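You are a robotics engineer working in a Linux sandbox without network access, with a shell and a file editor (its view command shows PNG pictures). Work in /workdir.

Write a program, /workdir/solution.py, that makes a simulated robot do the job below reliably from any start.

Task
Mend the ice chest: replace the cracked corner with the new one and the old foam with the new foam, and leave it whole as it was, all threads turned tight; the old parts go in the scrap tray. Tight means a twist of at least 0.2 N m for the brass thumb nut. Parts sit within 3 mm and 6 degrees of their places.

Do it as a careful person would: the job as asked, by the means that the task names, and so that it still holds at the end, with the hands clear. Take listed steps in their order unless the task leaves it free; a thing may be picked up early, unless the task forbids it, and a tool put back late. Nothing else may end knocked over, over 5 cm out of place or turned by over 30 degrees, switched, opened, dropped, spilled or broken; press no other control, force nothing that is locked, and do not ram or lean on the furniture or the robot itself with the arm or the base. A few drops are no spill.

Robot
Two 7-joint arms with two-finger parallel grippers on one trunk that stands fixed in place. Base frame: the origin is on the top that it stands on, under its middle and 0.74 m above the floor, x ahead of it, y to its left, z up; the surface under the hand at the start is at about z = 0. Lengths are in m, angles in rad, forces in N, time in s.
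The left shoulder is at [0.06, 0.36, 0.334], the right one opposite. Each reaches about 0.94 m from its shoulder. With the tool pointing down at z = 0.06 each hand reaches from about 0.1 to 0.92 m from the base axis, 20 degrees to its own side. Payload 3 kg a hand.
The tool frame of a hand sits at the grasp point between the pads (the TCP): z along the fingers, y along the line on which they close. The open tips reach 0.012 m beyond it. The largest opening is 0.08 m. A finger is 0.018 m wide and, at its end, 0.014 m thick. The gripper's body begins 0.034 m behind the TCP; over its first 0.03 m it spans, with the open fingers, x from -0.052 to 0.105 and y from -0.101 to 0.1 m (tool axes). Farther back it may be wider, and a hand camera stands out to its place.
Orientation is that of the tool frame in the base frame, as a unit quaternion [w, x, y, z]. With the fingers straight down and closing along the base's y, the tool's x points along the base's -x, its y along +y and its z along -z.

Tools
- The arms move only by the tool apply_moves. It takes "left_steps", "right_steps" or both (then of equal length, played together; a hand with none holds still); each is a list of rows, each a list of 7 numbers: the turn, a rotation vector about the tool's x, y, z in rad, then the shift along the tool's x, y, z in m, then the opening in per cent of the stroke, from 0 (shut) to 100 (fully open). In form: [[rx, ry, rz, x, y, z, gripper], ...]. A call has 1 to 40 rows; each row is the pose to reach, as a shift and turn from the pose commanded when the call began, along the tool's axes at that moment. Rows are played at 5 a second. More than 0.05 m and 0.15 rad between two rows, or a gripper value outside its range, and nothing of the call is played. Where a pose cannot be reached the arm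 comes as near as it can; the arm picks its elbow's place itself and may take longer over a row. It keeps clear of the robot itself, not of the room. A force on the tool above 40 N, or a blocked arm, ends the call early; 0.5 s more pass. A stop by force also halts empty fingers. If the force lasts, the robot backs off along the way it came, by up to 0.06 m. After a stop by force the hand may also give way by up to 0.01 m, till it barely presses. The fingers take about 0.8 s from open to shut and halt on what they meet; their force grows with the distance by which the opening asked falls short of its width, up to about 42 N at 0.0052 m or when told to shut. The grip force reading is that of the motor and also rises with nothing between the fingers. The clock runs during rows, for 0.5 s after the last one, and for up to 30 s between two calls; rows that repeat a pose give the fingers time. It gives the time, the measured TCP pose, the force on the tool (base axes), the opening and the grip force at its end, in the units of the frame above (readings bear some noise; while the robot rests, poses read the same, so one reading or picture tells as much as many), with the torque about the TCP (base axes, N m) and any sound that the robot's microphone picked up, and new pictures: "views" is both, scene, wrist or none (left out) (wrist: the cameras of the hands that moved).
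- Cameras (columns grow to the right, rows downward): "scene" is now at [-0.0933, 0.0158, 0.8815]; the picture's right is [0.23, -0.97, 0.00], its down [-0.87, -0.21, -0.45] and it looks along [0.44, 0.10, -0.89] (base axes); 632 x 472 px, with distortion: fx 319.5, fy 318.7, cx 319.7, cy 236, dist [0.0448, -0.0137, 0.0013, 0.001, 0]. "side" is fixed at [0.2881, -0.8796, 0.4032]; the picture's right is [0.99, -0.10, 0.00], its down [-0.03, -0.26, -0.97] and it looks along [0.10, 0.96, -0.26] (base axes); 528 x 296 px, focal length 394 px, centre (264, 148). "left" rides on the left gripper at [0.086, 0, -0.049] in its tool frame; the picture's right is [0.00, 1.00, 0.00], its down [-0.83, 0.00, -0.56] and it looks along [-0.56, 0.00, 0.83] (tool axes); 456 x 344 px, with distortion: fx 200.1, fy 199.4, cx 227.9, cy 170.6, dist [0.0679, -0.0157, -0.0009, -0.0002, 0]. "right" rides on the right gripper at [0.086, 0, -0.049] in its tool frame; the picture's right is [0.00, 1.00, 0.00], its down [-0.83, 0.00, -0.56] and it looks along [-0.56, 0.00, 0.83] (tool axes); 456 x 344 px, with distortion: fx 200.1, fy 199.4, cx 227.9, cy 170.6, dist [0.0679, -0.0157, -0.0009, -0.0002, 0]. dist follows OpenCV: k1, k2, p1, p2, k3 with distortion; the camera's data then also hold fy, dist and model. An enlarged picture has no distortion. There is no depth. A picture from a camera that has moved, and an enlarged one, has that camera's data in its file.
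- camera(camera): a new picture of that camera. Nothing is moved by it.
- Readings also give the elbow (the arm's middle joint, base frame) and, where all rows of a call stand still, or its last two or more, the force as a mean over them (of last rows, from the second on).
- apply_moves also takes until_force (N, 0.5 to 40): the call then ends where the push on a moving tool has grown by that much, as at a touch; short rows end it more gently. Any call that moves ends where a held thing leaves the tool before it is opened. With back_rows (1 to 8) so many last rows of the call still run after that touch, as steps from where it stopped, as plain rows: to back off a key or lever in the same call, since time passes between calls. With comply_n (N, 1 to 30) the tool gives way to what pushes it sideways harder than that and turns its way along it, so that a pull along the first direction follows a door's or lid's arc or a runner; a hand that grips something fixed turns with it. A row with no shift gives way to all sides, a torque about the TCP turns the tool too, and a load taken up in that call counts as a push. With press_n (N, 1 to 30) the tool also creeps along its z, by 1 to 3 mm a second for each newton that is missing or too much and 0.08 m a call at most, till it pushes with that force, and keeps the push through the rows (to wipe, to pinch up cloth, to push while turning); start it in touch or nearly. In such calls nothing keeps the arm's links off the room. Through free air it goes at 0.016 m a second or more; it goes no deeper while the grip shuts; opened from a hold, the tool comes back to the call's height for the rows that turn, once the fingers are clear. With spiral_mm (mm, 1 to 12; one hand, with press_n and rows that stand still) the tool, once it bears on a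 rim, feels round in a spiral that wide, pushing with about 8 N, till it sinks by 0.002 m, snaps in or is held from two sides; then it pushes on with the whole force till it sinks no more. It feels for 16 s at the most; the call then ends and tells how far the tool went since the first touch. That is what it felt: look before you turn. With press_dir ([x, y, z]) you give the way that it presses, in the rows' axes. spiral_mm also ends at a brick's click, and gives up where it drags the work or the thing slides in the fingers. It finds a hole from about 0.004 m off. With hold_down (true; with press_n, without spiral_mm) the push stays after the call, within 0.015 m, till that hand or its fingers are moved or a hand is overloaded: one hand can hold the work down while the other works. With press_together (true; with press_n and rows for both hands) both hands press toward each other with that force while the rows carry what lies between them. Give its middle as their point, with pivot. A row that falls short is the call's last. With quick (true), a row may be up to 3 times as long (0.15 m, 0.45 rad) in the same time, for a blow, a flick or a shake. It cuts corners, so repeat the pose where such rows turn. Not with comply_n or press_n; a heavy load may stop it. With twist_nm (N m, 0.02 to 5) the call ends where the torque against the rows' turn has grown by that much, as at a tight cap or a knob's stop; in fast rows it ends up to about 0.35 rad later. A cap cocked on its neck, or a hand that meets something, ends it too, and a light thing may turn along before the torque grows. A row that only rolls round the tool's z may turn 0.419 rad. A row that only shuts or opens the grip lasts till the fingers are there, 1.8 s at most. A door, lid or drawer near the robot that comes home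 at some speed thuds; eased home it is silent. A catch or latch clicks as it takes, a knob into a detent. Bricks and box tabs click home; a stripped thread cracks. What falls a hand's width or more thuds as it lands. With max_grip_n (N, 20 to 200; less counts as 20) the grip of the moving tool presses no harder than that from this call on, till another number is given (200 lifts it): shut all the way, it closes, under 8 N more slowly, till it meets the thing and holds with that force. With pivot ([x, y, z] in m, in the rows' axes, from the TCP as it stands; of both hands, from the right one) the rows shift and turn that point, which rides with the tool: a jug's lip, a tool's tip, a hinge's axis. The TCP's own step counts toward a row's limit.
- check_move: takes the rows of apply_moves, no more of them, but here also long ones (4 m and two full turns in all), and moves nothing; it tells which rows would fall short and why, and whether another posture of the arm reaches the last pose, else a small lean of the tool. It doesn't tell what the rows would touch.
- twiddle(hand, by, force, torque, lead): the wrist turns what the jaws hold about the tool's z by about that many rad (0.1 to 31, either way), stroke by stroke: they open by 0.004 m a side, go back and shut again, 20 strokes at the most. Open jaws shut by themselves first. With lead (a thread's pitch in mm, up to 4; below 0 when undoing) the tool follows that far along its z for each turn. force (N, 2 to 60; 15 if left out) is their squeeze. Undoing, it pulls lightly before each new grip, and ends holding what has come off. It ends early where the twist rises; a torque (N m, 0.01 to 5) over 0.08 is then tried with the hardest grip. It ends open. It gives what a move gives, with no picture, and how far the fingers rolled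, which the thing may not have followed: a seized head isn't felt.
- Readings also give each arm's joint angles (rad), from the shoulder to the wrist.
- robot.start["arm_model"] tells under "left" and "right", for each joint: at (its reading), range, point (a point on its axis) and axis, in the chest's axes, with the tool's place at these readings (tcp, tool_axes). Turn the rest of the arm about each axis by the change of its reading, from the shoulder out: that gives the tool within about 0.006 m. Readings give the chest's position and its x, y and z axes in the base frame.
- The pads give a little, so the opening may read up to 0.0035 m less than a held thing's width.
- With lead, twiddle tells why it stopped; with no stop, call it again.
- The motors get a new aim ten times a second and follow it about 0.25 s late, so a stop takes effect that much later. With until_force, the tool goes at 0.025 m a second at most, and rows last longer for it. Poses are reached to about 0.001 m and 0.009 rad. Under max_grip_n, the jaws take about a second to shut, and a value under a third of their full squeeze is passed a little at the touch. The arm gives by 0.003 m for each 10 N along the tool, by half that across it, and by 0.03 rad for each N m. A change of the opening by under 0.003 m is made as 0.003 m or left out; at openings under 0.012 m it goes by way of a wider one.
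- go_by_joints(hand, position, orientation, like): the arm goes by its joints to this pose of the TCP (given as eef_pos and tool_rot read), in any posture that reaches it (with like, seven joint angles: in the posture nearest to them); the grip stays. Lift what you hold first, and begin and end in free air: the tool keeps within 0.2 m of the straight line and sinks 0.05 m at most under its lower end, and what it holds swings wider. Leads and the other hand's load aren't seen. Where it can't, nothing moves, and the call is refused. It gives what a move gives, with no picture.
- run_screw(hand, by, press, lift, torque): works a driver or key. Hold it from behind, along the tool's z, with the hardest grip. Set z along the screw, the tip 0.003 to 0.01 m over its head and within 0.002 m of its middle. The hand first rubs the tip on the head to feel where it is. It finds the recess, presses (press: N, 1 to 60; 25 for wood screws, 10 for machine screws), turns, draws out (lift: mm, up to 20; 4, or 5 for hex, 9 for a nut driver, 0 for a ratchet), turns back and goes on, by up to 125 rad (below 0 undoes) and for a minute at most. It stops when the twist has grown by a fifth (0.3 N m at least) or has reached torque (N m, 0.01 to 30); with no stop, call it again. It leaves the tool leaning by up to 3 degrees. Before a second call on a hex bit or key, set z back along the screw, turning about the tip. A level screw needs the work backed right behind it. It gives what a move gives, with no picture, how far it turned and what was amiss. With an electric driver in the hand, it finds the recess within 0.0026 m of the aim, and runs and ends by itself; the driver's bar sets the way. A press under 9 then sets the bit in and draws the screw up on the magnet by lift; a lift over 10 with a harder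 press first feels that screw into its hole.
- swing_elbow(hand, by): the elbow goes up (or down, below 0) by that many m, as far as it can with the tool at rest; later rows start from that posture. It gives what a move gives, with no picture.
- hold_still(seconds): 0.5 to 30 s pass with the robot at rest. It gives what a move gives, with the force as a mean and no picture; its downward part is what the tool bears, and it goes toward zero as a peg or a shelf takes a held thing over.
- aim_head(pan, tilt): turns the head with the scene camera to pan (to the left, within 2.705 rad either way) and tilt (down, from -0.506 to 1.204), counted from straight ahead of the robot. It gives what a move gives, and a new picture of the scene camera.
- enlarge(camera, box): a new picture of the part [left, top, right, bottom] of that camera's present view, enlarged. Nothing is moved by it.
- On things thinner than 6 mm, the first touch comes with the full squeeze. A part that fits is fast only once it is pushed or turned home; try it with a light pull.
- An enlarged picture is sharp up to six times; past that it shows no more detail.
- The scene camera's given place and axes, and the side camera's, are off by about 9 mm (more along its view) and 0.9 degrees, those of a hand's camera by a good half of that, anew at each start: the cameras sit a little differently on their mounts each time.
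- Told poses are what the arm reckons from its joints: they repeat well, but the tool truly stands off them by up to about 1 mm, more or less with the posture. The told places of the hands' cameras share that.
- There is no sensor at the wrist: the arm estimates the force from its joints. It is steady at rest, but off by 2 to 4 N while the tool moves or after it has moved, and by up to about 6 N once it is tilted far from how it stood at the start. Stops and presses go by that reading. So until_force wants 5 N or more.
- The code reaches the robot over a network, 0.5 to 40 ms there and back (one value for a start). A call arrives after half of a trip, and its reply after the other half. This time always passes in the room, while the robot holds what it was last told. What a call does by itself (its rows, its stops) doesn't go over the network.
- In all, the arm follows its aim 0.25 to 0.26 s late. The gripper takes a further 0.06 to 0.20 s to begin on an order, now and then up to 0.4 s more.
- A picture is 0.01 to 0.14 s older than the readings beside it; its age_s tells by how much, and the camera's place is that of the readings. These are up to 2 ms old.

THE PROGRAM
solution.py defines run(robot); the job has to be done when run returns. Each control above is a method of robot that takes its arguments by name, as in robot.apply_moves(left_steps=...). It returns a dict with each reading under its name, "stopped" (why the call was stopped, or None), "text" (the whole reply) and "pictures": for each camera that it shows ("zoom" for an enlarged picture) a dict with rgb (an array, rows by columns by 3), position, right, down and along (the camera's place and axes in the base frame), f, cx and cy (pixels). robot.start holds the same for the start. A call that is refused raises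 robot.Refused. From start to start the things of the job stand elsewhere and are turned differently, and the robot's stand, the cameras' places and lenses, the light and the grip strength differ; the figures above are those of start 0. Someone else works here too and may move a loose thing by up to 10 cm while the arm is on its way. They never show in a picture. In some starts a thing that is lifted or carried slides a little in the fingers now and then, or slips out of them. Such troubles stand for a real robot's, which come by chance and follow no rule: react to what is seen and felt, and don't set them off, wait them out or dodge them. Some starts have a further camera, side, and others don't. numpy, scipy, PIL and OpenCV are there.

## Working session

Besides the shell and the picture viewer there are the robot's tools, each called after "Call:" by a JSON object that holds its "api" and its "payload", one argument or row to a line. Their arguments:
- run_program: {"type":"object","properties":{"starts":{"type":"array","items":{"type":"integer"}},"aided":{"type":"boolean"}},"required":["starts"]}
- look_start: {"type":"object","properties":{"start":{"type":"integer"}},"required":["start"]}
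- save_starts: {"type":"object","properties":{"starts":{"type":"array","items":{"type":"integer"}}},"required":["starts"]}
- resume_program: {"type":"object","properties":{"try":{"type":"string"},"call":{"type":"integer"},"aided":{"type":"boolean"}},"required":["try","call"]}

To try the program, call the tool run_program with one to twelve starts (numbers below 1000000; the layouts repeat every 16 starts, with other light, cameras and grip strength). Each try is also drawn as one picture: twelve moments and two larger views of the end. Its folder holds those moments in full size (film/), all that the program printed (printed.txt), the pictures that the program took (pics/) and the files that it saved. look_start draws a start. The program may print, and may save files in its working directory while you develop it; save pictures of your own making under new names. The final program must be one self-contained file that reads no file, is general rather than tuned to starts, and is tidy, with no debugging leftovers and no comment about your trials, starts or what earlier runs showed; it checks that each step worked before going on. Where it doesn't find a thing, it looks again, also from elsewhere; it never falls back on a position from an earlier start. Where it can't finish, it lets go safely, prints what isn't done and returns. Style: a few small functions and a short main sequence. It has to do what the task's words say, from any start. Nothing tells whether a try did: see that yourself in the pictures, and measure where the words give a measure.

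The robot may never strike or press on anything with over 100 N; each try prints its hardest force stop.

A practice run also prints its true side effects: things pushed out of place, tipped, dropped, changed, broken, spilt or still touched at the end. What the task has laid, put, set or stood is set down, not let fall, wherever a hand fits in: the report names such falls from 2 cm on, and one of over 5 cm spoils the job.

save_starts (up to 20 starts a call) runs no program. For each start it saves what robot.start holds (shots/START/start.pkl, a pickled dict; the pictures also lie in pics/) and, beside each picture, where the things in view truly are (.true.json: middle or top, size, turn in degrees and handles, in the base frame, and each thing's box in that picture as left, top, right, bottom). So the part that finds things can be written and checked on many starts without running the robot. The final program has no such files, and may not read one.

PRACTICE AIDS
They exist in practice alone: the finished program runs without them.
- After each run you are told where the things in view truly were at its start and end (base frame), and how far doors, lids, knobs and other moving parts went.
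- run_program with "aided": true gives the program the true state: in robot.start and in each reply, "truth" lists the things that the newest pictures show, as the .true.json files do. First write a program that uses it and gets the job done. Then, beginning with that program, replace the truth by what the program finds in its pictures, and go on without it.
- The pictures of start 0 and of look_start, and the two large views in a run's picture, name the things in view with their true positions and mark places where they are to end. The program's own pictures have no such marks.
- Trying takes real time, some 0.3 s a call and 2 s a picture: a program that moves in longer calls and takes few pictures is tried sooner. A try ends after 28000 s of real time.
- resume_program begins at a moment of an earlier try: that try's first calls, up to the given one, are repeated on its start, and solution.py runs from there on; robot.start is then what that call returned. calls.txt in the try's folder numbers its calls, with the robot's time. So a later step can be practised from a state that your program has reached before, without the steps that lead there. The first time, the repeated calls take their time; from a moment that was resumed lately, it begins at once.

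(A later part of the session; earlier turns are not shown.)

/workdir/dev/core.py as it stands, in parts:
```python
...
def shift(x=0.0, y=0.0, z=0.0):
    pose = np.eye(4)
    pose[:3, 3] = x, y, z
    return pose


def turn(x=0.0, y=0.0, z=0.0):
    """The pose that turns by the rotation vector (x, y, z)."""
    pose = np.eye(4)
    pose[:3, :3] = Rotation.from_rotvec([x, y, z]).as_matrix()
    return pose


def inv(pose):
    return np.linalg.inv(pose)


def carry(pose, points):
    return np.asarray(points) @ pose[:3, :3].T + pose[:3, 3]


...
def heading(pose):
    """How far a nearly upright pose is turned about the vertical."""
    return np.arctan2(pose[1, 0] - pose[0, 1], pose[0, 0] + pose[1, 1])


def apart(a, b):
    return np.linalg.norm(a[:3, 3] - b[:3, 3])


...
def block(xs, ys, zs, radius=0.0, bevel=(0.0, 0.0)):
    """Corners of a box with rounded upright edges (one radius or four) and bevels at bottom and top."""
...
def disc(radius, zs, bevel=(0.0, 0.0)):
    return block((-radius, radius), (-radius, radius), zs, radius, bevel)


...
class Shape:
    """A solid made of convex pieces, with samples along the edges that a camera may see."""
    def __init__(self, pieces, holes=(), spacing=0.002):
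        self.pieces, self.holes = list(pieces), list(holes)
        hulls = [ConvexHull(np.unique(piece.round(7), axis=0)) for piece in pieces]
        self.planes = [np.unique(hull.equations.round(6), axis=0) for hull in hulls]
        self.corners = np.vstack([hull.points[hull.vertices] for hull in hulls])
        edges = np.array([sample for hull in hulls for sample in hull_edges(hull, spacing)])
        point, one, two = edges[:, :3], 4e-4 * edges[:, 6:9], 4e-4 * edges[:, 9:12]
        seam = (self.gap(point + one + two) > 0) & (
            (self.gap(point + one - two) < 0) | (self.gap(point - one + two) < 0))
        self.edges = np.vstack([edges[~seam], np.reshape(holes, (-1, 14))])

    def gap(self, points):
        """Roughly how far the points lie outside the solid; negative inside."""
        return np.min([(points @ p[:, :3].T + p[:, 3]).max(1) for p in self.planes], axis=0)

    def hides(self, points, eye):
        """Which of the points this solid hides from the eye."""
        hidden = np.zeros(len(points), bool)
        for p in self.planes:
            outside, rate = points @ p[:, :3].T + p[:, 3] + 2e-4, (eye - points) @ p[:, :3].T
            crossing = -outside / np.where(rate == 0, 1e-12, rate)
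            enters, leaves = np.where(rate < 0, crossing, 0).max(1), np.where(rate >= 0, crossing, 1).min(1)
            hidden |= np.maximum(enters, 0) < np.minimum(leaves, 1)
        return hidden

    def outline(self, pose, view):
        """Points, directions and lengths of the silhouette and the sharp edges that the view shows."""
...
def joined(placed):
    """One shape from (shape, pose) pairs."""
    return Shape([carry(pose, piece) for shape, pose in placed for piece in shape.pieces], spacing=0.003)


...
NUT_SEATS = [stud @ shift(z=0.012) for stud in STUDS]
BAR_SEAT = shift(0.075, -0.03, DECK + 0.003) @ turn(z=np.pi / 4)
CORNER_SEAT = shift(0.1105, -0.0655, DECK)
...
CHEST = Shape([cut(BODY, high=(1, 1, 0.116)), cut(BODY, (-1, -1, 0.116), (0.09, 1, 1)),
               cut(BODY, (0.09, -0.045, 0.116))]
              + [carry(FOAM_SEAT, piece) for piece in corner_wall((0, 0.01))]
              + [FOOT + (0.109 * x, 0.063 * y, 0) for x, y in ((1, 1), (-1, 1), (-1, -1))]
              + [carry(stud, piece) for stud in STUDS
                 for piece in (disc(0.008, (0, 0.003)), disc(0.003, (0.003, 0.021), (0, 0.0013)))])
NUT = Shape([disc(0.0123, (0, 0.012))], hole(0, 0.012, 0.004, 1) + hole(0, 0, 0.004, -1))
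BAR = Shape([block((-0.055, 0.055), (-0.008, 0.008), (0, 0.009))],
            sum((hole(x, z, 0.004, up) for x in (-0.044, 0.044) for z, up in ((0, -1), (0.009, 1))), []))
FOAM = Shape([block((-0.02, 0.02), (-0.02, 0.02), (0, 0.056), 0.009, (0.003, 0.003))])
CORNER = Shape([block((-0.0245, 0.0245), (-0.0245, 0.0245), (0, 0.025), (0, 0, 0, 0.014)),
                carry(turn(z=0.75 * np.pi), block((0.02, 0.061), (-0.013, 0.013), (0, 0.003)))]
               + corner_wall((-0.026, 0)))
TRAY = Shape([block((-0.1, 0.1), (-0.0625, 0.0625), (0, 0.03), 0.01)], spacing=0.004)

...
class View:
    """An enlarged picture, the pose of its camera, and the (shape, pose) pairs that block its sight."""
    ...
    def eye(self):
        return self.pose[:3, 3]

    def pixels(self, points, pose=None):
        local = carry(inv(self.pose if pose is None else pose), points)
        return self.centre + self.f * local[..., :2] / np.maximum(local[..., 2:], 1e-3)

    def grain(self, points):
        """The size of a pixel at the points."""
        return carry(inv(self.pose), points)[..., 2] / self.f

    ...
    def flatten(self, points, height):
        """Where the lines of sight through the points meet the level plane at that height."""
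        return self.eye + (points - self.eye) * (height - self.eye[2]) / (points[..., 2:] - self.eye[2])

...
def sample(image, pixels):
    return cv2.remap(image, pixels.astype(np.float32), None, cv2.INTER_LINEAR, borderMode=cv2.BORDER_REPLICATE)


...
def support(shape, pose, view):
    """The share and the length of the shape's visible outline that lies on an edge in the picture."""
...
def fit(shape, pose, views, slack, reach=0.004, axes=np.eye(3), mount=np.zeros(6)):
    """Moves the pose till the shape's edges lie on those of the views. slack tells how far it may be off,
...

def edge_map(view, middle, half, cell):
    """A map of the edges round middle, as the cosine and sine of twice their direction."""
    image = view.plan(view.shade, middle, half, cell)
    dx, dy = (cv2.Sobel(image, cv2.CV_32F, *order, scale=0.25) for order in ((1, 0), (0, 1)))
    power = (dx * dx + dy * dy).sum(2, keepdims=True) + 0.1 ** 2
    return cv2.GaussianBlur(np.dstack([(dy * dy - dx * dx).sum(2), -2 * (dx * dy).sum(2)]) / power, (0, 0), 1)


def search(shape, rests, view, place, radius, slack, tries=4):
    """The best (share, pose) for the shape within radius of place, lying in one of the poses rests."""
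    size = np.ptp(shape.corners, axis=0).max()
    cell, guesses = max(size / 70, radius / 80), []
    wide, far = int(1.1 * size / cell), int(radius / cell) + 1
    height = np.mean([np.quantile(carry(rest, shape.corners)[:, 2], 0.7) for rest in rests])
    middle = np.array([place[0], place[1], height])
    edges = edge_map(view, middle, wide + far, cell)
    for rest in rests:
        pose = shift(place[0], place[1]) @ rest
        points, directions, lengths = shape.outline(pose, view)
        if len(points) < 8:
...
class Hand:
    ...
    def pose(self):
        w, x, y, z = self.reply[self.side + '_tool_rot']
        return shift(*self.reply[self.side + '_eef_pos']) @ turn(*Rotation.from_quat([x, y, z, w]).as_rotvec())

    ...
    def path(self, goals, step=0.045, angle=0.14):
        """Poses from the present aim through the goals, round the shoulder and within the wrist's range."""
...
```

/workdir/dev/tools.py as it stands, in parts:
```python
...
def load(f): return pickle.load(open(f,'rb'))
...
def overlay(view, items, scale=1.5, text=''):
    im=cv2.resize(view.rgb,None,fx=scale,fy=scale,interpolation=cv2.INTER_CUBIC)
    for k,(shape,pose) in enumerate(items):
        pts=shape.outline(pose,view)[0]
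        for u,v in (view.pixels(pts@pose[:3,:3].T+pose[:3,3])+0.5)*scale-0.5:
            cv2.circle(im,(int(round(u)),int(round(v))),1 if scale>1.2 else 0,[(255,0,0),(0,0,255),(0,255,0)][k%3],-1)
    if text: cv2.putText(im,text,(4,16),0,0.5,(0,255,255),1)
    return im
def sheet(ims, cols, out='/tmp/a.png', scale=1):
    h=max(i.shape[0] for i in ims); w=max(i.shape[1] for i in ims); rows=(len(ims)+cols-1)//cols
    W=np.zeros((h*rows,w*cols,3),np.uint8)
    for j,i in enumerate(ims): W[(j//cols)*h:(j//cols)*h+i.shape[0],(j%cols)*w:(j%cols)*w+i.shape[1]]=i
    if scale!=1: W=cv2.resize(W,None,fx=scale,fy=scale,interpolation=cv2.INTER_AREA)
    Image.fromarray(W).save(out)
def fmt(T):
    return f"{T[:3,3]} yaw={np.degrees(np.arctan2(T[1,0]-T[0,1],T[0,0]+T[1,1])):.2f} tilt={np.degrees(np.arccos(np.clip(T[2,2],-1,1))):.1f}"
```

Call:
{"api": "run_program", "payload": {
  "starts": [1,4,8,10,13,15],
  "aided": true
}}

```text
start 1: the program ran to its end; ended at 52 s after 85 calls; force stops 0; side effects: none; picture: runs/008_start1/film.png
truly, at the start (base frame, m): ice chest middle [0.218, 0.125, 0.089], turned -59.0 degrees; new corner middle [0.18, -0.26, 0.016], turned 101.0 degrees; new foam middle [0.42, 0.169, 0.028], turned 121.0 degrees; clamp bar middle [0.233, 0.047, 0.16], turned -14.0 degrees; brass thumb nut middle [0.191, 0.058, 0.17], turned -59.0 degrees; brass thumb nut middle [0.276, 0.036, 0.17], turned -59.0 degrees; cracked corner middle [0.226, 0.017, 0.152], turned -59.0 degrees; corner scrap top [0.443, -0.232, 0.004], turned -87.0 degrees; chest leaflet middle [0.637, -0.188, 0.133], turned -90.0 degrees; scrap tray middle [0.443, -0.232, 0.015], turned -87.0 degrees
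truly, at the end (base frame, m): ice chest middle [0.218, 0.125, 0.089], turned -59.0 degrees; new corner middle [0.18, -0.26, 0.016], turned 101.0 degrees; new foam middle [0.42, 0.169, 0.028], turned 121.0 degrees; clamp bar middle [0.233, 0.047, 0.16], turned -14.0 degrees; brass thumb nut middle [0.191, 0.058, 0.17], turned -59.0 degrees; brass thumb nut middle [0.276, 0.036, 0.17], turned -59.0 degrees; cracked corner middle [0.226, 0.017, 0.152], turned -59.0 degrees; corner scrap top [0.443, -0.232, 0.004], turned -87.0 degrees

start 4: the program ran to its end; ended at 54 s after 85 calls; force stops 0; side effects: none; picture: runs/008_start4/film.png
truly, at the start (base frame, m): ice chest middle [0.279, 0.24, 0.089], turned -98.0 degrees; new corner middle [0.195, -0.016, 0.016], turned -69.0 degrees; new foam middle [0.222, -0.167, 0.028], turned -20.0 degrees; clamp bar middle [0.243, 0.17, 0.16], turned -53.0 degrees; brass thumb nut middle [0.216, 0.205, 0.17], turned -98.0 degrees; brass thumb nut middle [0.269, 0.135, 0.17], turned -98.0 degrees; cracked corner middle [0.218, 0.151, 0.152], turned -98.0 degrees; corner scrap top [0.459, -0.142, 0.004], turned -89.0 degrees; chest leaflet middle [0.639, -0.096, 0.133], turned -90.0 degrees; scrap tray middle [0.459, -0.142, 0.015], turned -89.0 degrees
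truly, at the end (base frame, m): ice chest middle [0.279, 0.24, 0.089], turned -98.0 degrees; new corner middle [0.195, -0.016, 0.016], turned -69.0 degrees; new foam middle [0.222, -0.167, 0.028], turned -20.0 degrees; clamp bar middle [0.243, 0.17, 0.16], turned -53.0 degrees; brass thumb nut middle [0.216, 0.205, 0.17], turned -98.0 degrees; brass thumb nut middle [0.269, 0.135, 0.17], turned -98.0 degrees; cracked corner middle [0.218, 0.151, 0.152], turned -98.0 degrees; corner scrap top [0.459, -0.142, 0.004], turned -89.0 degrees

start 8: the program ran to its end; ended at 51 s after 85 calls; force stops 0; side effects: none; picture: runs/008_start8/film.png
truly, at the start (base frame, m): ice chest middle [0.231, 0.145, 0.089], turned -99.0 degrees; new corner middle [0.187, -0.191, 0.016], turned 117.0 degrees; new foam middle [0.468, 0.027, 0.028], turned 149.0 degrees; clamp bar middle [0.193, 0.075, 0.16], turned -54.0 degrees; brass thumb nut middle [0.167, 0.111, 0.17], turned -99.0 degrees; brass thumb nut middle [0.218, 0.04, 0.17], turned -99.0 degrees; cracked corner middle [0.168, 0.057, 0.152], turned -99.0 degrees; corner scrap top [0.46, -0.22, 0.004], turned -90.0 degrees; chest leaflet middle [0.636, -0.19, 0.133], turned -90.0 degrees; scrap tray middle [0.46, -0.22, 0.015], turned -90.0 degrees
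truly, at the end (base frame, m): ice chest middle [0.231, 0.145, 0.089], turned -99.0 degrees; new corner middle [0.187, -0.191, 0.016], turned 117.0 degrees; new foam middle [0.468, 0.027, 0.028], turned 149.0 degrees; clamp bar middle [0.193, 0.075, 0.16], turned -54.0 degrees; brass thumb nut middle [0.167, 0.111, 0.17], turned -99.0 degrees; brass thumb nut middle [0.218, 0.04, 0.17], turned -99.0 degrees; cracked corner middle [0.168, 0.057, 0.152], turned -99.0 degrees; corner scrap top [0.46, -0.22, 0.004], turned -90.0 degrees

start 10: the program ran to its end; ended at 53 s after 85 calls; force stops 0; side effects: none; picture: runs/008_start10/film.png
truly, at the start (base frame, m): ice chest middle [0.293, 0.342, 0.089], turned -94.0 degrees; new corner middle [0.312, 0.055, 0.016], turned 76.0 degrees; new foam middle [0.445, 0.149, 0.028], turned -32.0 degrees; clamp bar middle [0.261, 0.269, 0.16], turned -49.0 degrees; brass thumb nut middle [0.232, 0.303, 0.17], turned -94.0 degrees; brass thumb nut middle [0.29, 0.236, 0.17], turned -94.0 degrees; cracked corner middle [0.238, 0.249, 0.152], turned -94.0 degrees; corner scrap top [0.458, -0.105, 0.004], turned -90.0 degrees; chest leaflet middle [0.64, -0.083, 0.133], turned -92.0 degrees; scrap tray middle [0.458, -0.105, 0.015], turned -90.0 degrees
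truly, at the end (base frame, m): ice chest middle [0.293, 0.342, 0.089], turned -94.0 degrees; new corner middle [0.312, 0.055, 0.016], turned 76.0 degrees; new foam middle [0.445, 0.149, 0.028], turned -32.0 degrees; clamp bar middle [0.261, 0.269, 0.16], turned -49.0 degrees; brass thumb nut middle [0.232, 0.303, 0.17], turned -94.0 degrees; brass thumb nut middle [0.29, 0.236, 0.17], turned -94.0 degrees; cracked corner middle [0.238, 0.249, 0.152], turned -94.0 degrees; corner scrap top [0.458, -0.105, 0.004], turned -90.0 degrees

start 13: the program ran to its end; ended at 49 s after 85 calls; force stops 0; side effects: none; picture: runs/008_start13/film.png
truly, at the start (base frame, m): ice chest middle [0.346, 0.132, 0.089], turned -47.0 degrees; new corner middle [0.255, -0.241, 0.016], turned 178.0 degrees; new foam middle [0.135, -0.125, 0.028], turned 129.0 degrees; clamp bar middle [0.378, 0.059, 0.16], turned -2.0 degrees; brass thumb nut middle [0.334, 0.061, 0.17], turned -47.0 degrees; brass thumb nut middle [0.422, 0.058, 0.17], turned -47.0 degrees; cracked corner middle [0.377, 0.029, 0.152], turned -47.0 degrees; corner scrap top [0.444, -0.216, 0.004], turned -91.0 degrees; chest leaflet middle [0.642, -0.28, 0.133], turned -88.0 degrees; scrap tray middle [0.444, -0.216, 0.015], turned -91.0 degrees
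truly, at the end (base frame, m): ice chest middle [0.346, 0.132, 0.089], turned -47.0 degrees; new corner middle [0.255, -0.241, 0.016], turned 178.0 degrees; new foam middle [0.135, -0.125, 0.028], turned 129.0 degrees; clamp bar middle [0.378, 0.059, 0.16], turned -2.0 degrees; brass thumb nut middle [0.334, 0.061, 0.17], turned -47.0 degrees; brass thumb nut middle [0.422, 0.058, 0.17], turned -47.0 degrees; cracked corner middle [0.377, 0.029, 0.152], turned -47.0 degrees; corner scrap top [0.444, -0.216, 0.004], turned -91.0 degrees

start 15: the program ran to its end; ended at 54 s after 86 calls; force stops 0; side effects: none; picture: runs/008_start15/film.png
truly, at the start (base frame, m): ice chest middle [0.154, 0.1, 0.089], turned -89.0 degrees; new corner middle [0.365, -0.047, 0.016], turned 168.0 degrees; new foam middle [0.12, -0.137, 0.028], turned -151.0 degrees; clamp bar middle [0.128, 0.025, 0.16], turned -44.0 degrees; brass thumb nut middle [0.097, 0.056, 0.17], turned -89.0 degrees; brass thumb nut middle [0.16, -0.006, 0.17], turned -89.0 degrees; cracked corner middle [0.107, 0.003, 0.152], turned -89.0 degrees; corner scrap top [0.445, -0.278, 0.004], turned -98.0 degrees; chest leaflet middle [0.644, -0.224, 0.133], turned -89.0 degrees; scrap tray middle [0.445, -0.278, 0.015], turned -98.0 degrees; lid liner middle [0.355, -0.498, 0.016], turned 0.0 degrees; short foam block middle [0.475, -0.615, 0.015], turned 0.0 degrees
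truly, at the end (base frame, m): ice chest middle [0.154, 0.1, 0.089], turned -89.0 degrees; new corner middle [0.365, -0.047, 0.016], turned 168.0 degrees; new foam middle [0.12, -0.137, 0.028], turned -151.0 degrees; clamp bar middle [0.128, 0.025, 0.16], turned -44.0 degrees; brass thumb nut middle [0.097, 0.056, 0.17], turned -89.0 degrees; brass thumb nut middle [0.16, -0.006, 0.17], turned -89.0 degrees; cracked corner middle [0.107, 0.003, 0.152], turned -89.0 degrees; corner scrap top [0.445, -0.278, 0.004], turned -98.0 degrees
```

```bash
cd /workdir; head -8 runs/008_start1/log.txt | cut -c1-130; for s in 1 4 8 10 13 15; do echo "== $s"; grep -E '^(nut|wrap)' runs/008_start$s/log.txt | grep -v ' ok$' | cut -c1-150; grep -E '^(left|right) new' runs/008_start$s/log.txt | awk '{k=$1" "$3" "$4; v=($6=="ok")?"ok":((index($0,"joint")>0)?"J":"B"); a[k]=a[k]" "v} END{for(k in a) print k, a[k]}' | sort; done; grep -E '^0\.' runs/008_start1/log.txt; grep -h -E '^left new corner' runs/008_start1/log.txt | cut -c1-170 | head -3
```

```text
swing left 2.4 9.2 None [-2.32, -0.136, -0.075, 1.922, -0.009, 1.358, -0.778]
swing right -2.4 18.2 None [-2.327, -0.134, -0.068, 1.918, -0.01, 1.358, -0.778]
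swing right 0.9 27.5 None [0.915, -0.504, -0.007, 2.269, -0.009, 1.379, -0.777]
at [0.1914 0.0573 0.2501] None [1.08, -0.218, 0.185, 2.541, 0.054, 0.815, -0.827]
nut 0.438 -2.7 ok
nut 0.438 2.7 ok
at [0.2767 0.0359 0.2501] None [0.967, -0.173, 0.101, 2.498, 0.033, 0.819, -0.805]
nut 0.452 -2.7 ok
== 1
left corner 0.632  B B B B B B B
left foam 0.408  ok ok ok ok ok ok ok
right corner 0.156  J B J J J J J
right foam 0.64  ok ok ok ok ok ok ok
== 4
left corner 0.4  ok ok ok ok ok ok ok
left foam 0.551  ok ok ok ok ok ok ok
right corner 0.37  ok ok ok ok ok ok ok
right foam 0.252  J J J J J J B
== 8
left corner 0.565  ok ok ok ok ok ok ok
left foam 0.527  ok ok ok ok ok ok ok
right corner 0.211  J J J J B B J
right foam 0.562  ok ok ok ok ok ok ok
== 10
left corner 0.396  ok ok ok ok ok ok ok
left foam 0.439  ok ok ok ok ok ok ok
right corner 0.486  ok ok ok ok ok ok ok
right foam 0.638  ok ok ok ok ok ok ok
== 13
left corner 0.632  ok ok ok ok ok ok ok
left foam 0.491  ok ok ok ok ok ok ok
right corner 0.228  J J J J B J J
right foam 0.247  J J J J J J B
== 15
nut 0.35 -2.7  row 6, 7 (row 6: the arm would meet the robot's body; short by 0.0 m and 0.087 rad; another posture of the arm reaches the last p
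left corner 0.509  ok ok ok ok ok ok ok
left foam 0.501  ok ok ok ok ok ok ok
right corner 0.437  ok ok ok ok ok ok ok
right foam 0.231  J J J J J B B
0.02 [(0.24, ' r'), (0.26, 'ok'), (0.28, 'ok'), (0.3, 'ok'), (0.32, 'ok')]
0.05 [(0.24, ' r'), (0.26, 'ok'), (0.28, 'ok'), (0.3, 'ok'), (0.32, 'ok')]
0.1 [(0.24, ' r'), (0.26, 'ok'), (0.28, 'ok'), (0.3, 'ok'), (0.32, 'ok')]
0.18 [(0.24, ' r'), (0.26, 'ok'), (0.28, 'ok'), (0.3, 'ok'), (0.32, 'ok')]
0.25 [(0.24, 'ok'), (0.26, 'ok'), (0.28, 'ok'), (0.3, 'ok'), (0.32, 'ok')]
left new corner 0.632 -2.4  row 6, 7, 8 (row 6: the arm would meet the other arm; short by 0.016 m and 0.122 rad; no clear posture reaches the last pose from
left new corner 0.632 -1.6  row 4, 5, 6 (row 4: the arm would meet the other arm; short by 0.025 m and 0.14 rad; no clear posture reaches the last pose from 
left new corner 0.632 -0.8  row 5 (row 5: the arm would meet the robot's body; short by 0.072 m and 0.0 rad; no clear posture reaches the last pose from here
```

```bash
cd /workdir; python - <<'E'
p='src/b_shapes.py'; s=open(p).read()
s=s[:s.index("TRAY = Shape")]+'''TRAY = Shape([block((-0.097, 0.097), (-0.0595, 0.0595), (0, 0.004), 0.007)]
             + [carry(half, wall) for half in turns(2) for wall in (
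                 block((0.097, 0.1), (-0.056, 0.056), (0, 0.03)), block((-0.094, 0.094), (0.0595, 0.0625), (0, 0.03)))])
STAND = Shape([block((-0.095, 0.095), (-0.033, 0.033), (0, 0.004))]
              + [block((x - 0.02, x + 0.02), (-0.019, 0.019), (0.004, 0.054), 0.009) for x in (-0.05, 0.05)])
# The leaflet leans back behind the tray; its frame lies under the tray's middle, along the base's axes.
LEAFLET = Shape([np.array([(x, y, z) for x, z in ((0.075, 0), (0.27, 0), (0.27, 0.27)) for y in (-0.27, 0.27)])],
                spacing=0.1)
FINGER = Shape([block((-0.009, 0.009), (0, 0.014), (-0.01, 0.012)),
                np.vstack([block((-0.009, 0.009), (0.002, 0.015), (-0.01, -0.009)),
                           block((-0.011, 0.011), (0.012, 0.028), (-0.036, -0.026))])], spacing=0.004)
PALM = Shape([block((-0.055, 0.04), (-0.107, 0.107), (-0.11, -0.03)),
              block((0.04, 0.111), (-0.022, 0.022), (-0.09, -0.027)),
              np.vstack([disc(0.09, (-0.11, -0.105)), disc(0.15, (-0.3, -0.155))])], spacing=0.015)

'''
open(p,'w').write(s)
p='src/a_geometry.py'; s=open(p).read()
s=s.replace('''def inv(pose):''','''def turns(count):
    """So many poses, turned evenly round z."""
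    return [turn(z=2 * np.pi * k / count) for k in range(count)]


def inv(pose):''')
s=s.replace('''def apart(a, b):
    return np.linalg.norm(a[:3, 3] - b[:3, 3])
''','''def lean(pose):
    """How far a pose's z stands off the vertical."""
    return np.arccos(np.clip(pose[2, 2], -1, 1))
''')
s=s.replace('''        edges = np.array([sample for hull''','''        self.middle, self.size = (self.corners.min(0) + self.corners.max(0)) / 2, np.ptp(self.corners, axis=0)
        edges = np.array([sample for hull''')
s=s.replace('''    def hides(self, points, eye):''','''    def meets(self, other, pose):
        """Whether this solid and another, which has that pose in its frame, overlap."""
        return min(other.gap(carry(inv(pose), self.edges[:, :3])).min(), self.gap(carry(pose, other.corners)).min()) < 0

    def resting(self, attitude):
        """The pose in which the solid lies in that attitude on the level plane, with its middle over the origin."""
        x, y, _ = carry(attitude, self.middle)
        return shift(-x, -y, -carry(attitude, self.corners)[:, 2].min()) @ attitude

    def hides(self, points, eye):''')
open(p,'w').write(s)
p='src/c_vision.py'; s=open(p).read()
s=s.replace("    size = np.ptp(shape.corners, axis=0).max()\n","    size = shape.size.max()\n")
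s=s.replace('''def edge_map(''','''def likeness(shade, colour):
    """How like the colour each pixel is, from 0 to 1; hue counts for more than brightness."""
    miss = shade - np.log(np.array(colour, np.float32) + 25)
    brighter = miss.mean(-1)
    return np.exp(-((miss - brighter[..., None]) ** 2).sum(-1) / 0.14 ** 2 - (brighter / 0.6) ** 2)


def tint(shape, pose, view, colour):
    """How well the colour just inside the shape's visible edges agrees with that one."""
    points = carry(pose, 0.85 * shape.outline(pose, view)[0] + 0.15 * shape.middle)
    return likeness(sample(view.shade, view.pixels(points)[None]), colour).mean()


def blobs(view, colour, width):
    """Points on the lines of sight to patches of that colour and width (in pixels), the clearest first."""
    scale = min(1, 16 / width)
    like = cv2.resize(likeness(view.shade, colour), None, fx=scale, fy=scale, interpolation=cv2.INTER_AREA)
    merit = cv2.GaussianBlur(like, (0, 0), width * scale / 4) - cv2.GaussianBlur(like, (0, 0), width * scale * 0.8)
    rows, columns = np.nonzero((merit == cv2.dilate(merit, np.ones((15, 15)))) & (merit > 0.06))
    rays = ((np.column_stack([columns, rows]) + 0.5) / scale - view.centre) / view.f
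    return carry(view.pose, np.column_stack([rays, np.ones(len(rays))]))[np.argsort(-merit[rows, columns])]


def edge_map(''')
open(p,'w').write(s)
E
cat src/a_* src/b_* src/c_* src/d_* > dev/core.py; cat > /tmp/v.py <<'E'
import sys; sys.path.insert(0,'dev')
from tools import *
from core import *
WHOLE=joined([(CHEST,np.eye(4)),(CORNER,CORNER_SEAT),(BAR,BAR_SEAT)]+[(NUT,s) for s in NUT_SEATS])
TIP=turn(-0.27,-0.27,0)
print(fmt(CORNER.resting(TIP)),np.sort(carry(CORNER.resting(TIP),CORNER.corners)[:,2])[:8])
items={'hest':('ice chest',WHOLE,[np.eye(4)],(190,180,165),0.18,0.07),
 'foam':('new foam',FOAM,[FOAM.resting(a) for a in (np.eye(4),turn(x=np.pi/2))],(220,190,105),0.04,0.03),
 'rner':('new corner',CORNER,[shift(z=0.039)]+[CORNER.resting(a) for a in (np.eye(4),TIP,turn(x=np.pi),turn(y=np.pi/2),turn(x=np.pi/2))],(205,195,180),0.05,0.03)}
ims=[]
for s in (100,101,102,103,104,106,108,109,110,112,113):
    tr={t['name']:t for t in load(f'runs/007_start{s}/truth.pkl')}
    w=View(load(f'runs/007_start{s}/wide.pkl')['pic']); o=f'{s}'
    for k,(n,shape,rests,col,width,rad) in items.items():
        c=np.array(tr[n]['centre']); z=0.152 if k=='hest' else c[2]
        B=w.flatten(blobs(w,col,width/w.grain(np.array([0.3,0,z]))),z)
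        d=np.linalg.norm((B-c)[:,:2],axis=1); j=d.argmin()
        v=View(load(f'runs/007_start{s}/s_{k}.pkl')['pic']); t0=time.time()
        sh,T=search(shape,[y@r for r in rests for y in turns(48)],v,B[j],rad,[0.01,0.01,0.001,0.02,0.02,0.1],6)
        o+=f' | {k} #{j}/{len(B)} d{d[j]*1000:.0f} sh{sh:.2f} t{tint(shape,T,v,col):.2f} z{T[2,3]*1000:.0f} l{np.degrees(lean(T)):.0f} dy{(np.degrees(heading(T))-tr[n]["yaw"]+180)%360-180:.0f} {time.time()-t0:.1f}s'
        ims.append(overlay(v,[(shape,T)],0.5))
    print(o)
sheet(ims,6)
E
python /tmp/v.py
```

```text
[ 0.0128 -0.0128  0.0241] yaw=0.00 tilt=21.9 [0.     0.     0.0011 0.0011 0.0014 0.0014 0.0042 0.0042]
100 | hest #0/8 d24 sh0.63 t0.59 z-4 l1 dy-1 1.2s | foam #0/4 d37 sh0.94 t0.61 z-0 l1 dy179 0.5s | rner #0/49 d35 sh0.85 t0.86 z24 l22 dy-3 1.2s
101 | hest #0/7 d28 sh0.55 t0.59 z-4 l2 dy-0 1.2s | foam #1/8 d26 sh0.78 t0.37 z-1 l1 dy85 0.5s | rner #0/46 d34 sh0.79 t0.68 z25 l0 dy-0 1.2s
102 | hest #0/8 d31 sh0.67 t0.59 z3 l3 dy1 1.2s | foam #0/2 d19 sh0.94 t0.53 z1 l1 dy1 0.5s | rner #0/41 d15 sh0.66 t0.69 z41 l1 dy0 1.3s
103 | hest #0/8 d21 sh0.66 t0.62 z-3 l2 dy-0 1.3s | foam #0/3 d17 sh0.90 t0.54 z-1 l0 dy178 0.5s | rner #0/55 d27 sh0.82 t0.93 z23 l22 dy-3 1.2s
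104 | hest #1/7 d12 sh0.63 t0.60 z-8 l1 dy-0 1.2s | foam #0/9 d39 sh0.73 t0.49 z-1 l1 dy-171 0.6s | rner #1/49 d21 sh0.74 t0.79 z22 l20 dy-2 1.2s
106 | hest #1/8 d5 sh0.56 t0.66 z-2 l2 dy-1 1.2s | foam #0/5 d16 sh0.98 t0.57 z-1 l0 dy89 0.5s | rner #0/48 d21 sh0.74 t0.78 z26 l21 dy-3 1.4s
108 | hest #0/7 d33 sh0.73 t0.47 z-4 l1 dy-1 1.7s | foam #0/3 d23 sh0.94 t0.63 z-1 l1 dy179 0.7s | rner #0/41 d36 sh0.79 t0.67 z25 l23 dy-4 1.6s
109 | hest #0/8 d21 sh0.69 t0.57 z-0 l3 dy1 1.6s | foam #0/3 d17 sh0.99 t0.64 z-0 l1 dy1 0.7s | rner #0/42 d15 sh0.88 t0.78 z25 l20 dy-2 1.7s
110 | hest #0/9 d19 sh0.73 t0.57 z5 l1 dy0 1.8s | foam #0/7 d19 sh0.98 t0.56 z0 l0 dy89 0.8s | rner #0/43 d22 sh0.75 t0.85 z26 l23 dy-2 1.8s
112 | hest #0/9 d22 sh0.73 t0.55 z-7 l1 dy-0 1.6s | foam #0/4 d11 sh0.93 t0.49 z-1 l1 dy-1 0.7s | rner #0/47 d26 sh0.79 t0.86 z24 l22 dy-3 1.8s
113 | hest #0/8 d11 sh0.69 t0.59 z7 l1 dy1 1.7s | foam #0/3 d26 sh0.81 t0.54 z1 l1 dy2 0.6s | rner #0/43 d27 sh0.72 t0.82 z27 l22 dy-1 1.9s
```

View /tmp/a.png

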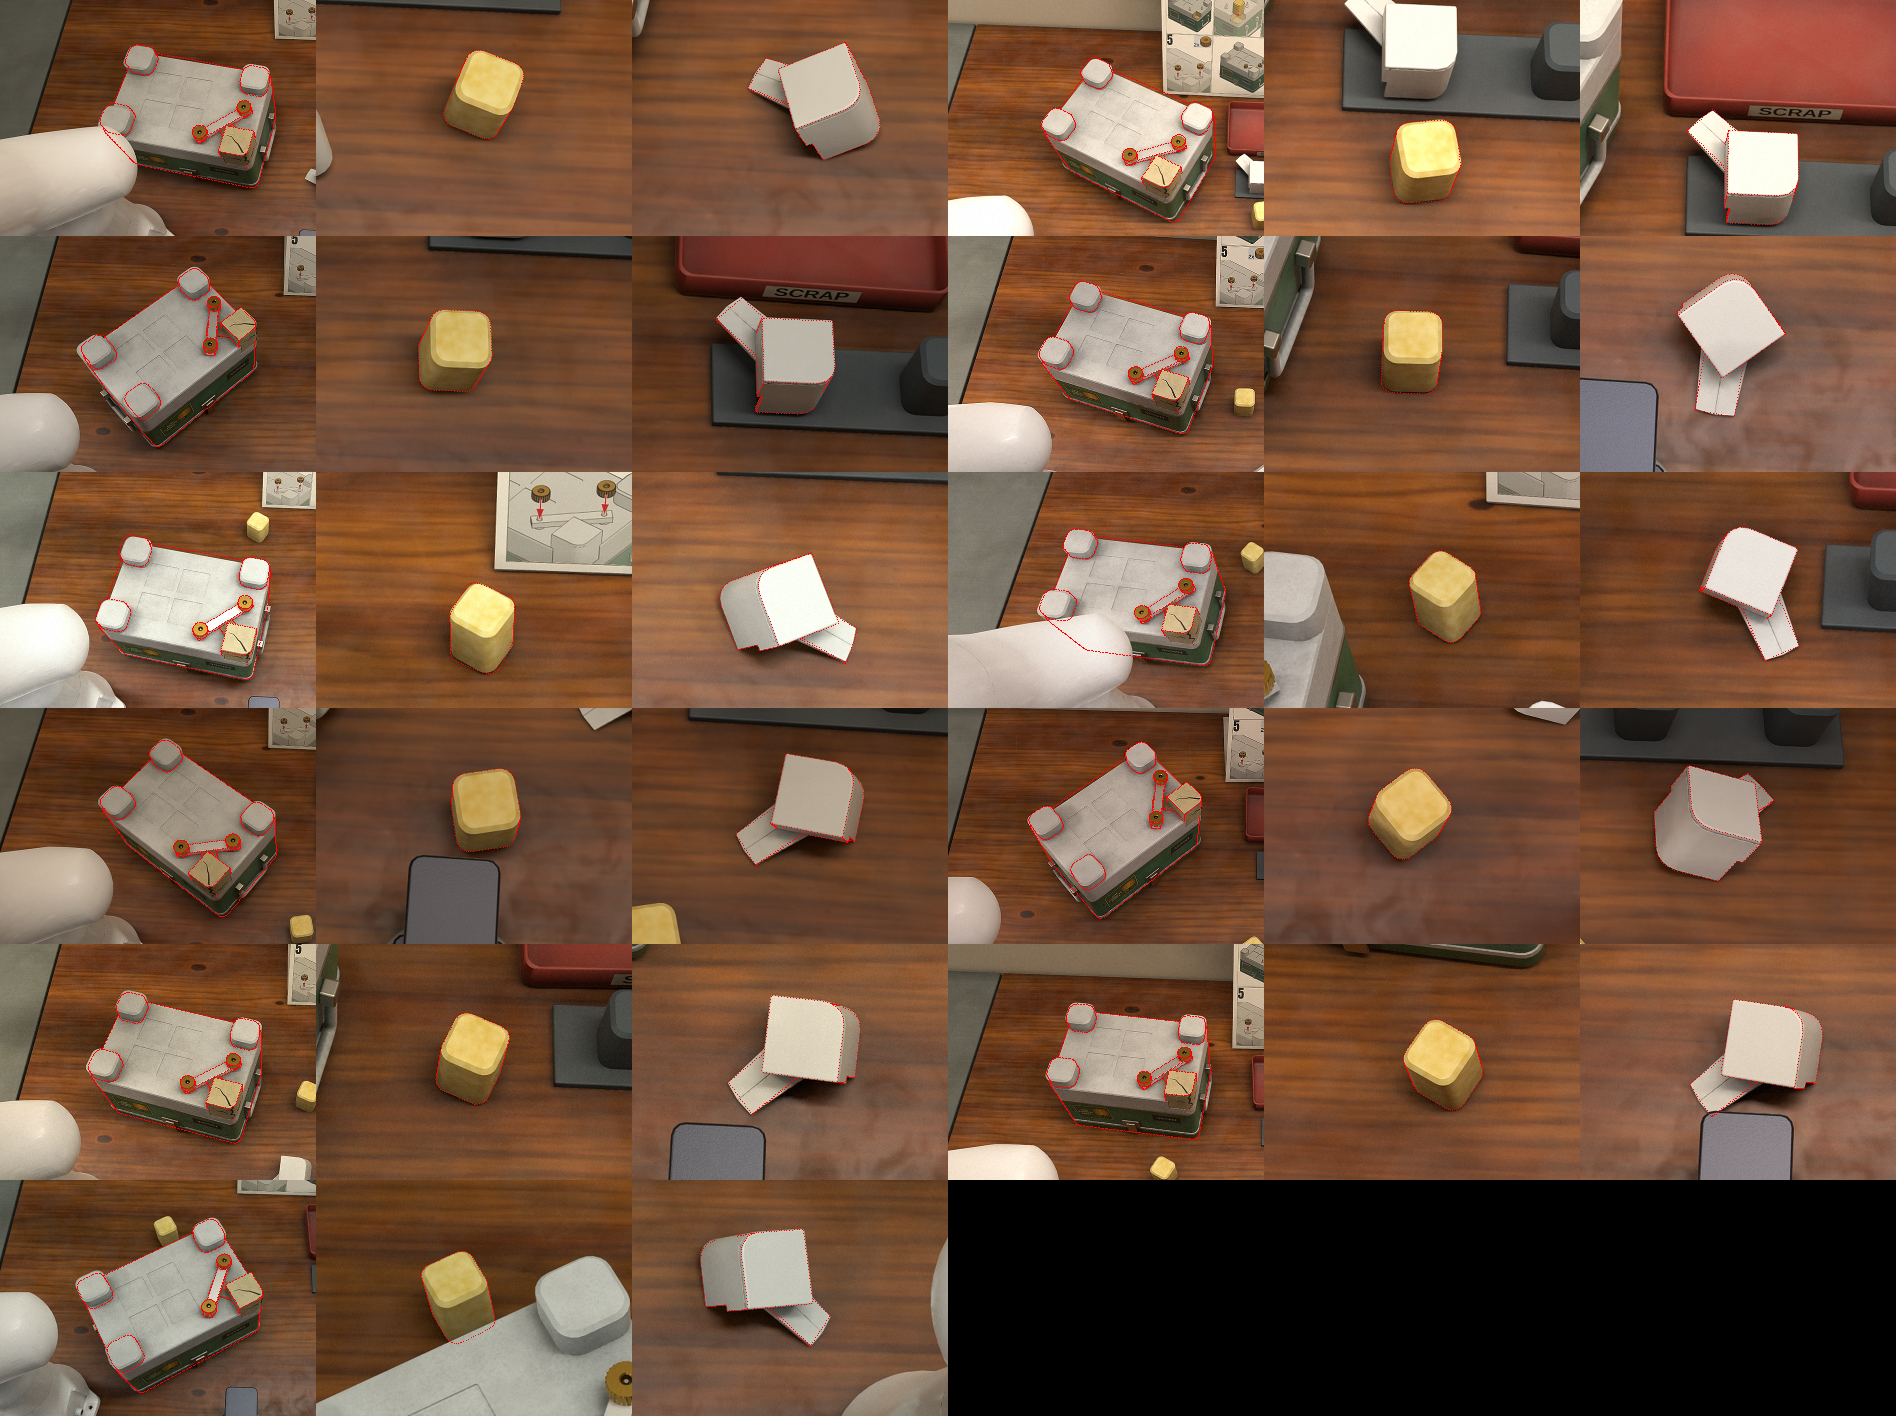

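```bash
cd /workdir; cat > /tmp/v.py <<'E'
import sys; sys.path.insert(0,'dev')
from tools import *
from core import *
WHOLE=joined([(CHEST,np.eye(4)),(CORNER,CORNER_SEAT),(BAR,BAR_SEAT)]+[(NUT,s) for s in NUT_SEATS])
TIP=turn(-0.285,-0.285,0)
print(np.sort(carry(CORNER.resting(TIP),CORNER.corners)[:,2])[:8])
items={'foam':('new foam',FOAM,[FOAM.resting(a) for a in (np.eye(4),turn(x=np.pi/2))],(220,190,105),0.04,0.03),
 'rner':('new corner',CORNER,[shift(z=0.039)]+[CORNER.resting(a) for a in (np.eye(4),TIP,turn(x=np.pi),turn(y=np.pi/2),turn(x=np.pi/2))],(205,195,180),0.05,0.03)}
ims=[]
for s in (100,101,102,103,104,106,108,109,110,112,113):
    tr={t['name']:t for t in load(f'runs/007_start{s}/truth.pkl')}
    C=shift(*tr['ice chest']['centre'][:2])@turn(z=np.radians(tr['ice chest']['yaw']))@shift(y=0.0035)
    vs=[View(load(f)['pic']) for f in sorted(glob.glob(f'runs/007_start{s}/cal?.pkl'))]
    if len(vs)<3: continue
    t0=time.time()
    _,G=search(WHOLE,[turn(z=heading(C)+a) for a in np.linspace(-.1,.1,5)],vs[0],C[:3,3]+[0.02,-0.01,0],0.05,[0.01,0.01,0,0,0,0.1],2)
    F=fit(WHOLE,G,vs,[0.01,0.01,0,0,0,0.05],0.012,mount=[0.005]*3+[0.01]*3)
    F=fit(WHOLE,F,vs,[0.01,0.01,0,0,0,0.05],0.003,mount=[0.005]*3+[0.01]*3)
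    corr=inv(vs[0].told)@vs[0].pose
    each=np.array([(fit(WHOLE,F,[v],[0.003,0.003,0,0,0,0.02])@BAR_SEAT-F@BAR_SEAT)[:2,3]*1000 for v in vs])
    o=f'{s} {time.time()-t0:.1f}s G{((G-C)[:2,3]*1000).round(1)} F{((F-C)[:2,3]*1000).round(1)} {np.degrees(heading(inv(C)@F)):.1f} sh{[round(float(support(WHOLE,F,v)[0]),2) for v in vs]} spread{abs(each).max():.2f} corr{(corr[:3,3]*1000).round(1)}'
    if s in(100,103): ims+=[overlay(v,[(WHOLE,F)],1) for v in vs]
    for k,(n,shape,rests,col,width,rad) in items.items():
      for f in sorted(glob.glob(f'runs/007_start{s}/h_{k}?.pkl')):
        d=load(f); c=np.array(tr[n]['centre']); right=np.linalg.norm(c[:2]-[0.06,-0.36])>0.31
        v=View(d['pic'],corr if right else np.eye(4),[(CHEST,F)])
        try: sh,T=search(shape,[y@r for r in rests for y in turns(48)],v,c+[0.01,0.01,0],rad,[0.01,0.01,0.001,0.01,0.01,0.1],6)
        except Trouble as e: o+=f'\n    {k} {e}'; continue
        o+=f'\n    {k} R{int(right)} sh{sh:.2f} t{tint(shape,T,v,col):.2f} z{T[2,3]*1000:.1f} l{np.degrees(lean(T)):.1f} {(T[:2,3]*1000).round(1)} {np.degrees(heading(T)):.1f} true {c[:2]*1000} {tr[n]["yaw"]}'
        if s in (101,103): ims.append(overlay(v,[(shape,T)],1))
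    print(o)
sheet(ims,4)
E
python /tmp/v.py
```

```text
[0.     0.     0.     0.     0.0011 0.0011 0.0028 0.0028]
100 1.4s G[ 1.9 -2.9] F[-0.3  0.5] 0.3 sh[0.84, 0.79, 0.79, 0.82] spread0.53 corr[ 1.7 -1.2  3.7]
    foam R0 sh0.93 t0.43 z-0.1 l0.0 [ 220.5 -170.5] 69.4 true [ 222. -167.] -20.0
    foam R0 sh0.99 t0.38 z0.5 l0.2 [ 217.7 -164.5] 69.4 true [ 222. -167.] -20.0
    rner R1 sh0.92 t0.66 z24.8 l21.1 [187.4 -32.2] -71.2 true [195. -16.] -69.0
    rner R1 sh0.82 t0.62 z24.8 l22.1 [187.8 -32.4] -70.9 true [195. -16.] -69.0
101 1.5s G[-2.2  4.2] F[0.8 0.7] -0.4 sh[0.82, 0.81, 0.8, 0.82] spread0.32 corr[-3.1  4.2  2. ]
    foam R1 sh0.94 t0.56 z-0.3 l0.3 [251.9 -95.5] -80.3 true [251. -96.] -170.0
    foam R1 sh0.95 t0.40 z0.1 l0.3 [251.6 -94.9] 9.7 true [251. -96.] -170.0
    rner R1 sh0.46 t0.77 z24.8 l179.5 [331.3 -88.5] -129.2 true [343. -77.] -90.0
    rner R1 sh0.53 t0.64 z25.6 l0.9 [327.1 -89. ] -89.4 true [343. -77.] -90.0
102 1.7s G[-2.1  1.3] F[0.2 0.9] 0.1 sh[0.79, 0.78, 0.83, 0.88] spread0.09 corr[-2.1  0.9  7.9]
    foam R0 sh0.72 t0.67 z0.3 l0.9 [ 216.4 -152.5] 90.0 true [ 212. -152.] 0.0
    foam R0 sh0.65 t0.42 z2.1 l1.0 [ 215.7 -153.6] 5.6 true [ 212. -152.] 0.0
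    rner R1 sh0.51 t0.76 z28.8 l1.3 [ 330.7 -186.8] -90.5 true [ 343. -177.] -90.0
    rner R1 sh0.45 t0.65 z28.7 l1.2 [ 328.  -184.7] -90.8 true [ 343. -177.] -90.0
103 1.7s G[-0.5  0.2] F[-1.1 -0.3] 0.4 sh[0.84, 0.81, 0.82, 0.83] spread0.16 corr[ 0.8 -1.9 -0.5]
    foam R1 sh0.99 t0.56 z0.1 l0.1 [291.4 -20.6] 2.5 true [292. -20.] 92.0
    foam R1 sh0.98 t0.56 z0.0 l0.1 [290.9 -20.8] -87.4 true [292. -20.] 92.0
    rner R0 sh0.82 t0.88 z25.7 l21.8 [134.3 -73.3] 39.0 true [119. -73.] 41.0
    rner R0 sh0.92 t0.84 z25.5 l21.2 [136.8 -72.4] 38.6 true [119. -73.] 41.0
104 1.8s G[4.5 1.6] F[ 0.3 -0.3] -0.9 sh[0.8, 0.78, 0.77, 0.82] spread0.30 corr[-0.1 -2.2 -3.7]
    foam R1 sh0.97 t0.65 z1.6 l0.2 [468.6  28.3] -120.5 true [468.  27.] 149.0
    foam R1 sh0.98 t0.55 z1.4 l0.1 [467.8  27.7] 59.5 true [468.  27.] 149.0
    rner R0 sh0.80 t0.68 z29.9 l22.1 [ 198.5 -174.2] 114.3 true [ 187. -191.] 117.0
108 1.5s G[-3.9 -2. ] F[-0.7 -0.2] 0.3 sh[0.78, 0.76, 0.76, 0.72] spread0.26 corr[ 4.1  2.6 -4.8]
    foam R1 sh0.97 t0.52 z-0.3 l0.1 [122.9 -16.9] -77.5 true [123. -18.] 12.0
    foam R1 sh0.98 t0.43 z-0.1 l0.4 [122.  -17.5] 102.7 true [123. -18.] 12.0
    rner R0 sh0.70 t0.75 z27.1 l22.3 [ 228.4 -127. ] -11.4 true [ 224. -117.] -9.0
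    rner R0 sh0.79 t0.46 z27.1 l22.0 [ 237.6 -129.4] -11.4 true [ 224. -117.] -9.0
109 1.4s G[-2.4  4.1] F[-0.1  1. ] 0.1 sh[0.78, 0.78, 0.79, 0.87] spread0.12 corr[-2.1  4.4 -4.2]
    foam R0 sh0.98 t0.59 z2.1 l0.8 [ 134.1 -122.2] -51.0 true [ 135. -125.] 129.0
    foam R0 sh0.99 t0.44 z2.7 l0.7 [ 139.5 -123.7] -140.8 true [ 135. -125.] 129.0
    rner R0 sh0.75 t0.42 z28.2 l22.7 [ 249.  -225.1] 175.2 true [ 255. -241.] 178.0
110 1.6s G[ 3.6 -2.7] F[-0.2  0.1] -0.0 sh[0.85, 0.8, 0.83, 0.81] spread0.14 corr[ 0.7 -0.9 -2.4]
    foam R1 sh0.98 t0.55 z0.5 l0.1 [304.5 -79.6] 67.5 true [304. -79.] -113.0
    foam R1 sh0.99 t0.52 z0.5 l0.1 [304.3 -79.6] 157.3 true [304. -79.] -113.0
    rner R1 sh0.82 t0.69 z25.0 l21.9 [149.9 -58.5] -6.8 true [138. -44.] -5.0
    rner R1 sh0.86 t0.65 z25.2 l21.6 [149.9 -57.8] -6.7 true [138. -44.] -5.0
112 1.6s G[2.1 2.3] F[-0.8  0.2] 0.3 sh[0.84, 0.84, 0.84, 0.8] spread0.26 corr[-3.9 -2.3  0. ]
    foam R1 sh0.96 t0.38 z0.0 l0.2 [219.8 150.6] 63.2 true [220. 151.] -117.0
    foam R1 sh0.98 t0.31 z1.2 l0.3 [219.9 150.6] 153.2 true [220. 151.] -117.0
    rner R1 sh0.84 t0.69 z24.6 l21.6 [138.2 -16.4] -8.5 true [127.  -1.] -6.0
    rner R1 sh0.85 t0.60 z24.6 l21.8 [138.3 -16.2] -8.1 true [127.  -1.] -6.0
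113 1.6s G[ 8.6 -4.2] F[ 0.1 -0.7] -0.5 sh[0.84, 0.81, 0.83, 0.83] spread0.23 corr[ 3.1 -4.8 -8.7]
    foam R1 sh0.99 t0.44 z0.3 l0.2 [419.9 168.3] 120.7 true [420. 169.] 121.0
    foam R1 sh0.99 t0.44 z-0.0 l0.1 [419.7 168. ] -59.3 true [420. 169.] 121.0
```

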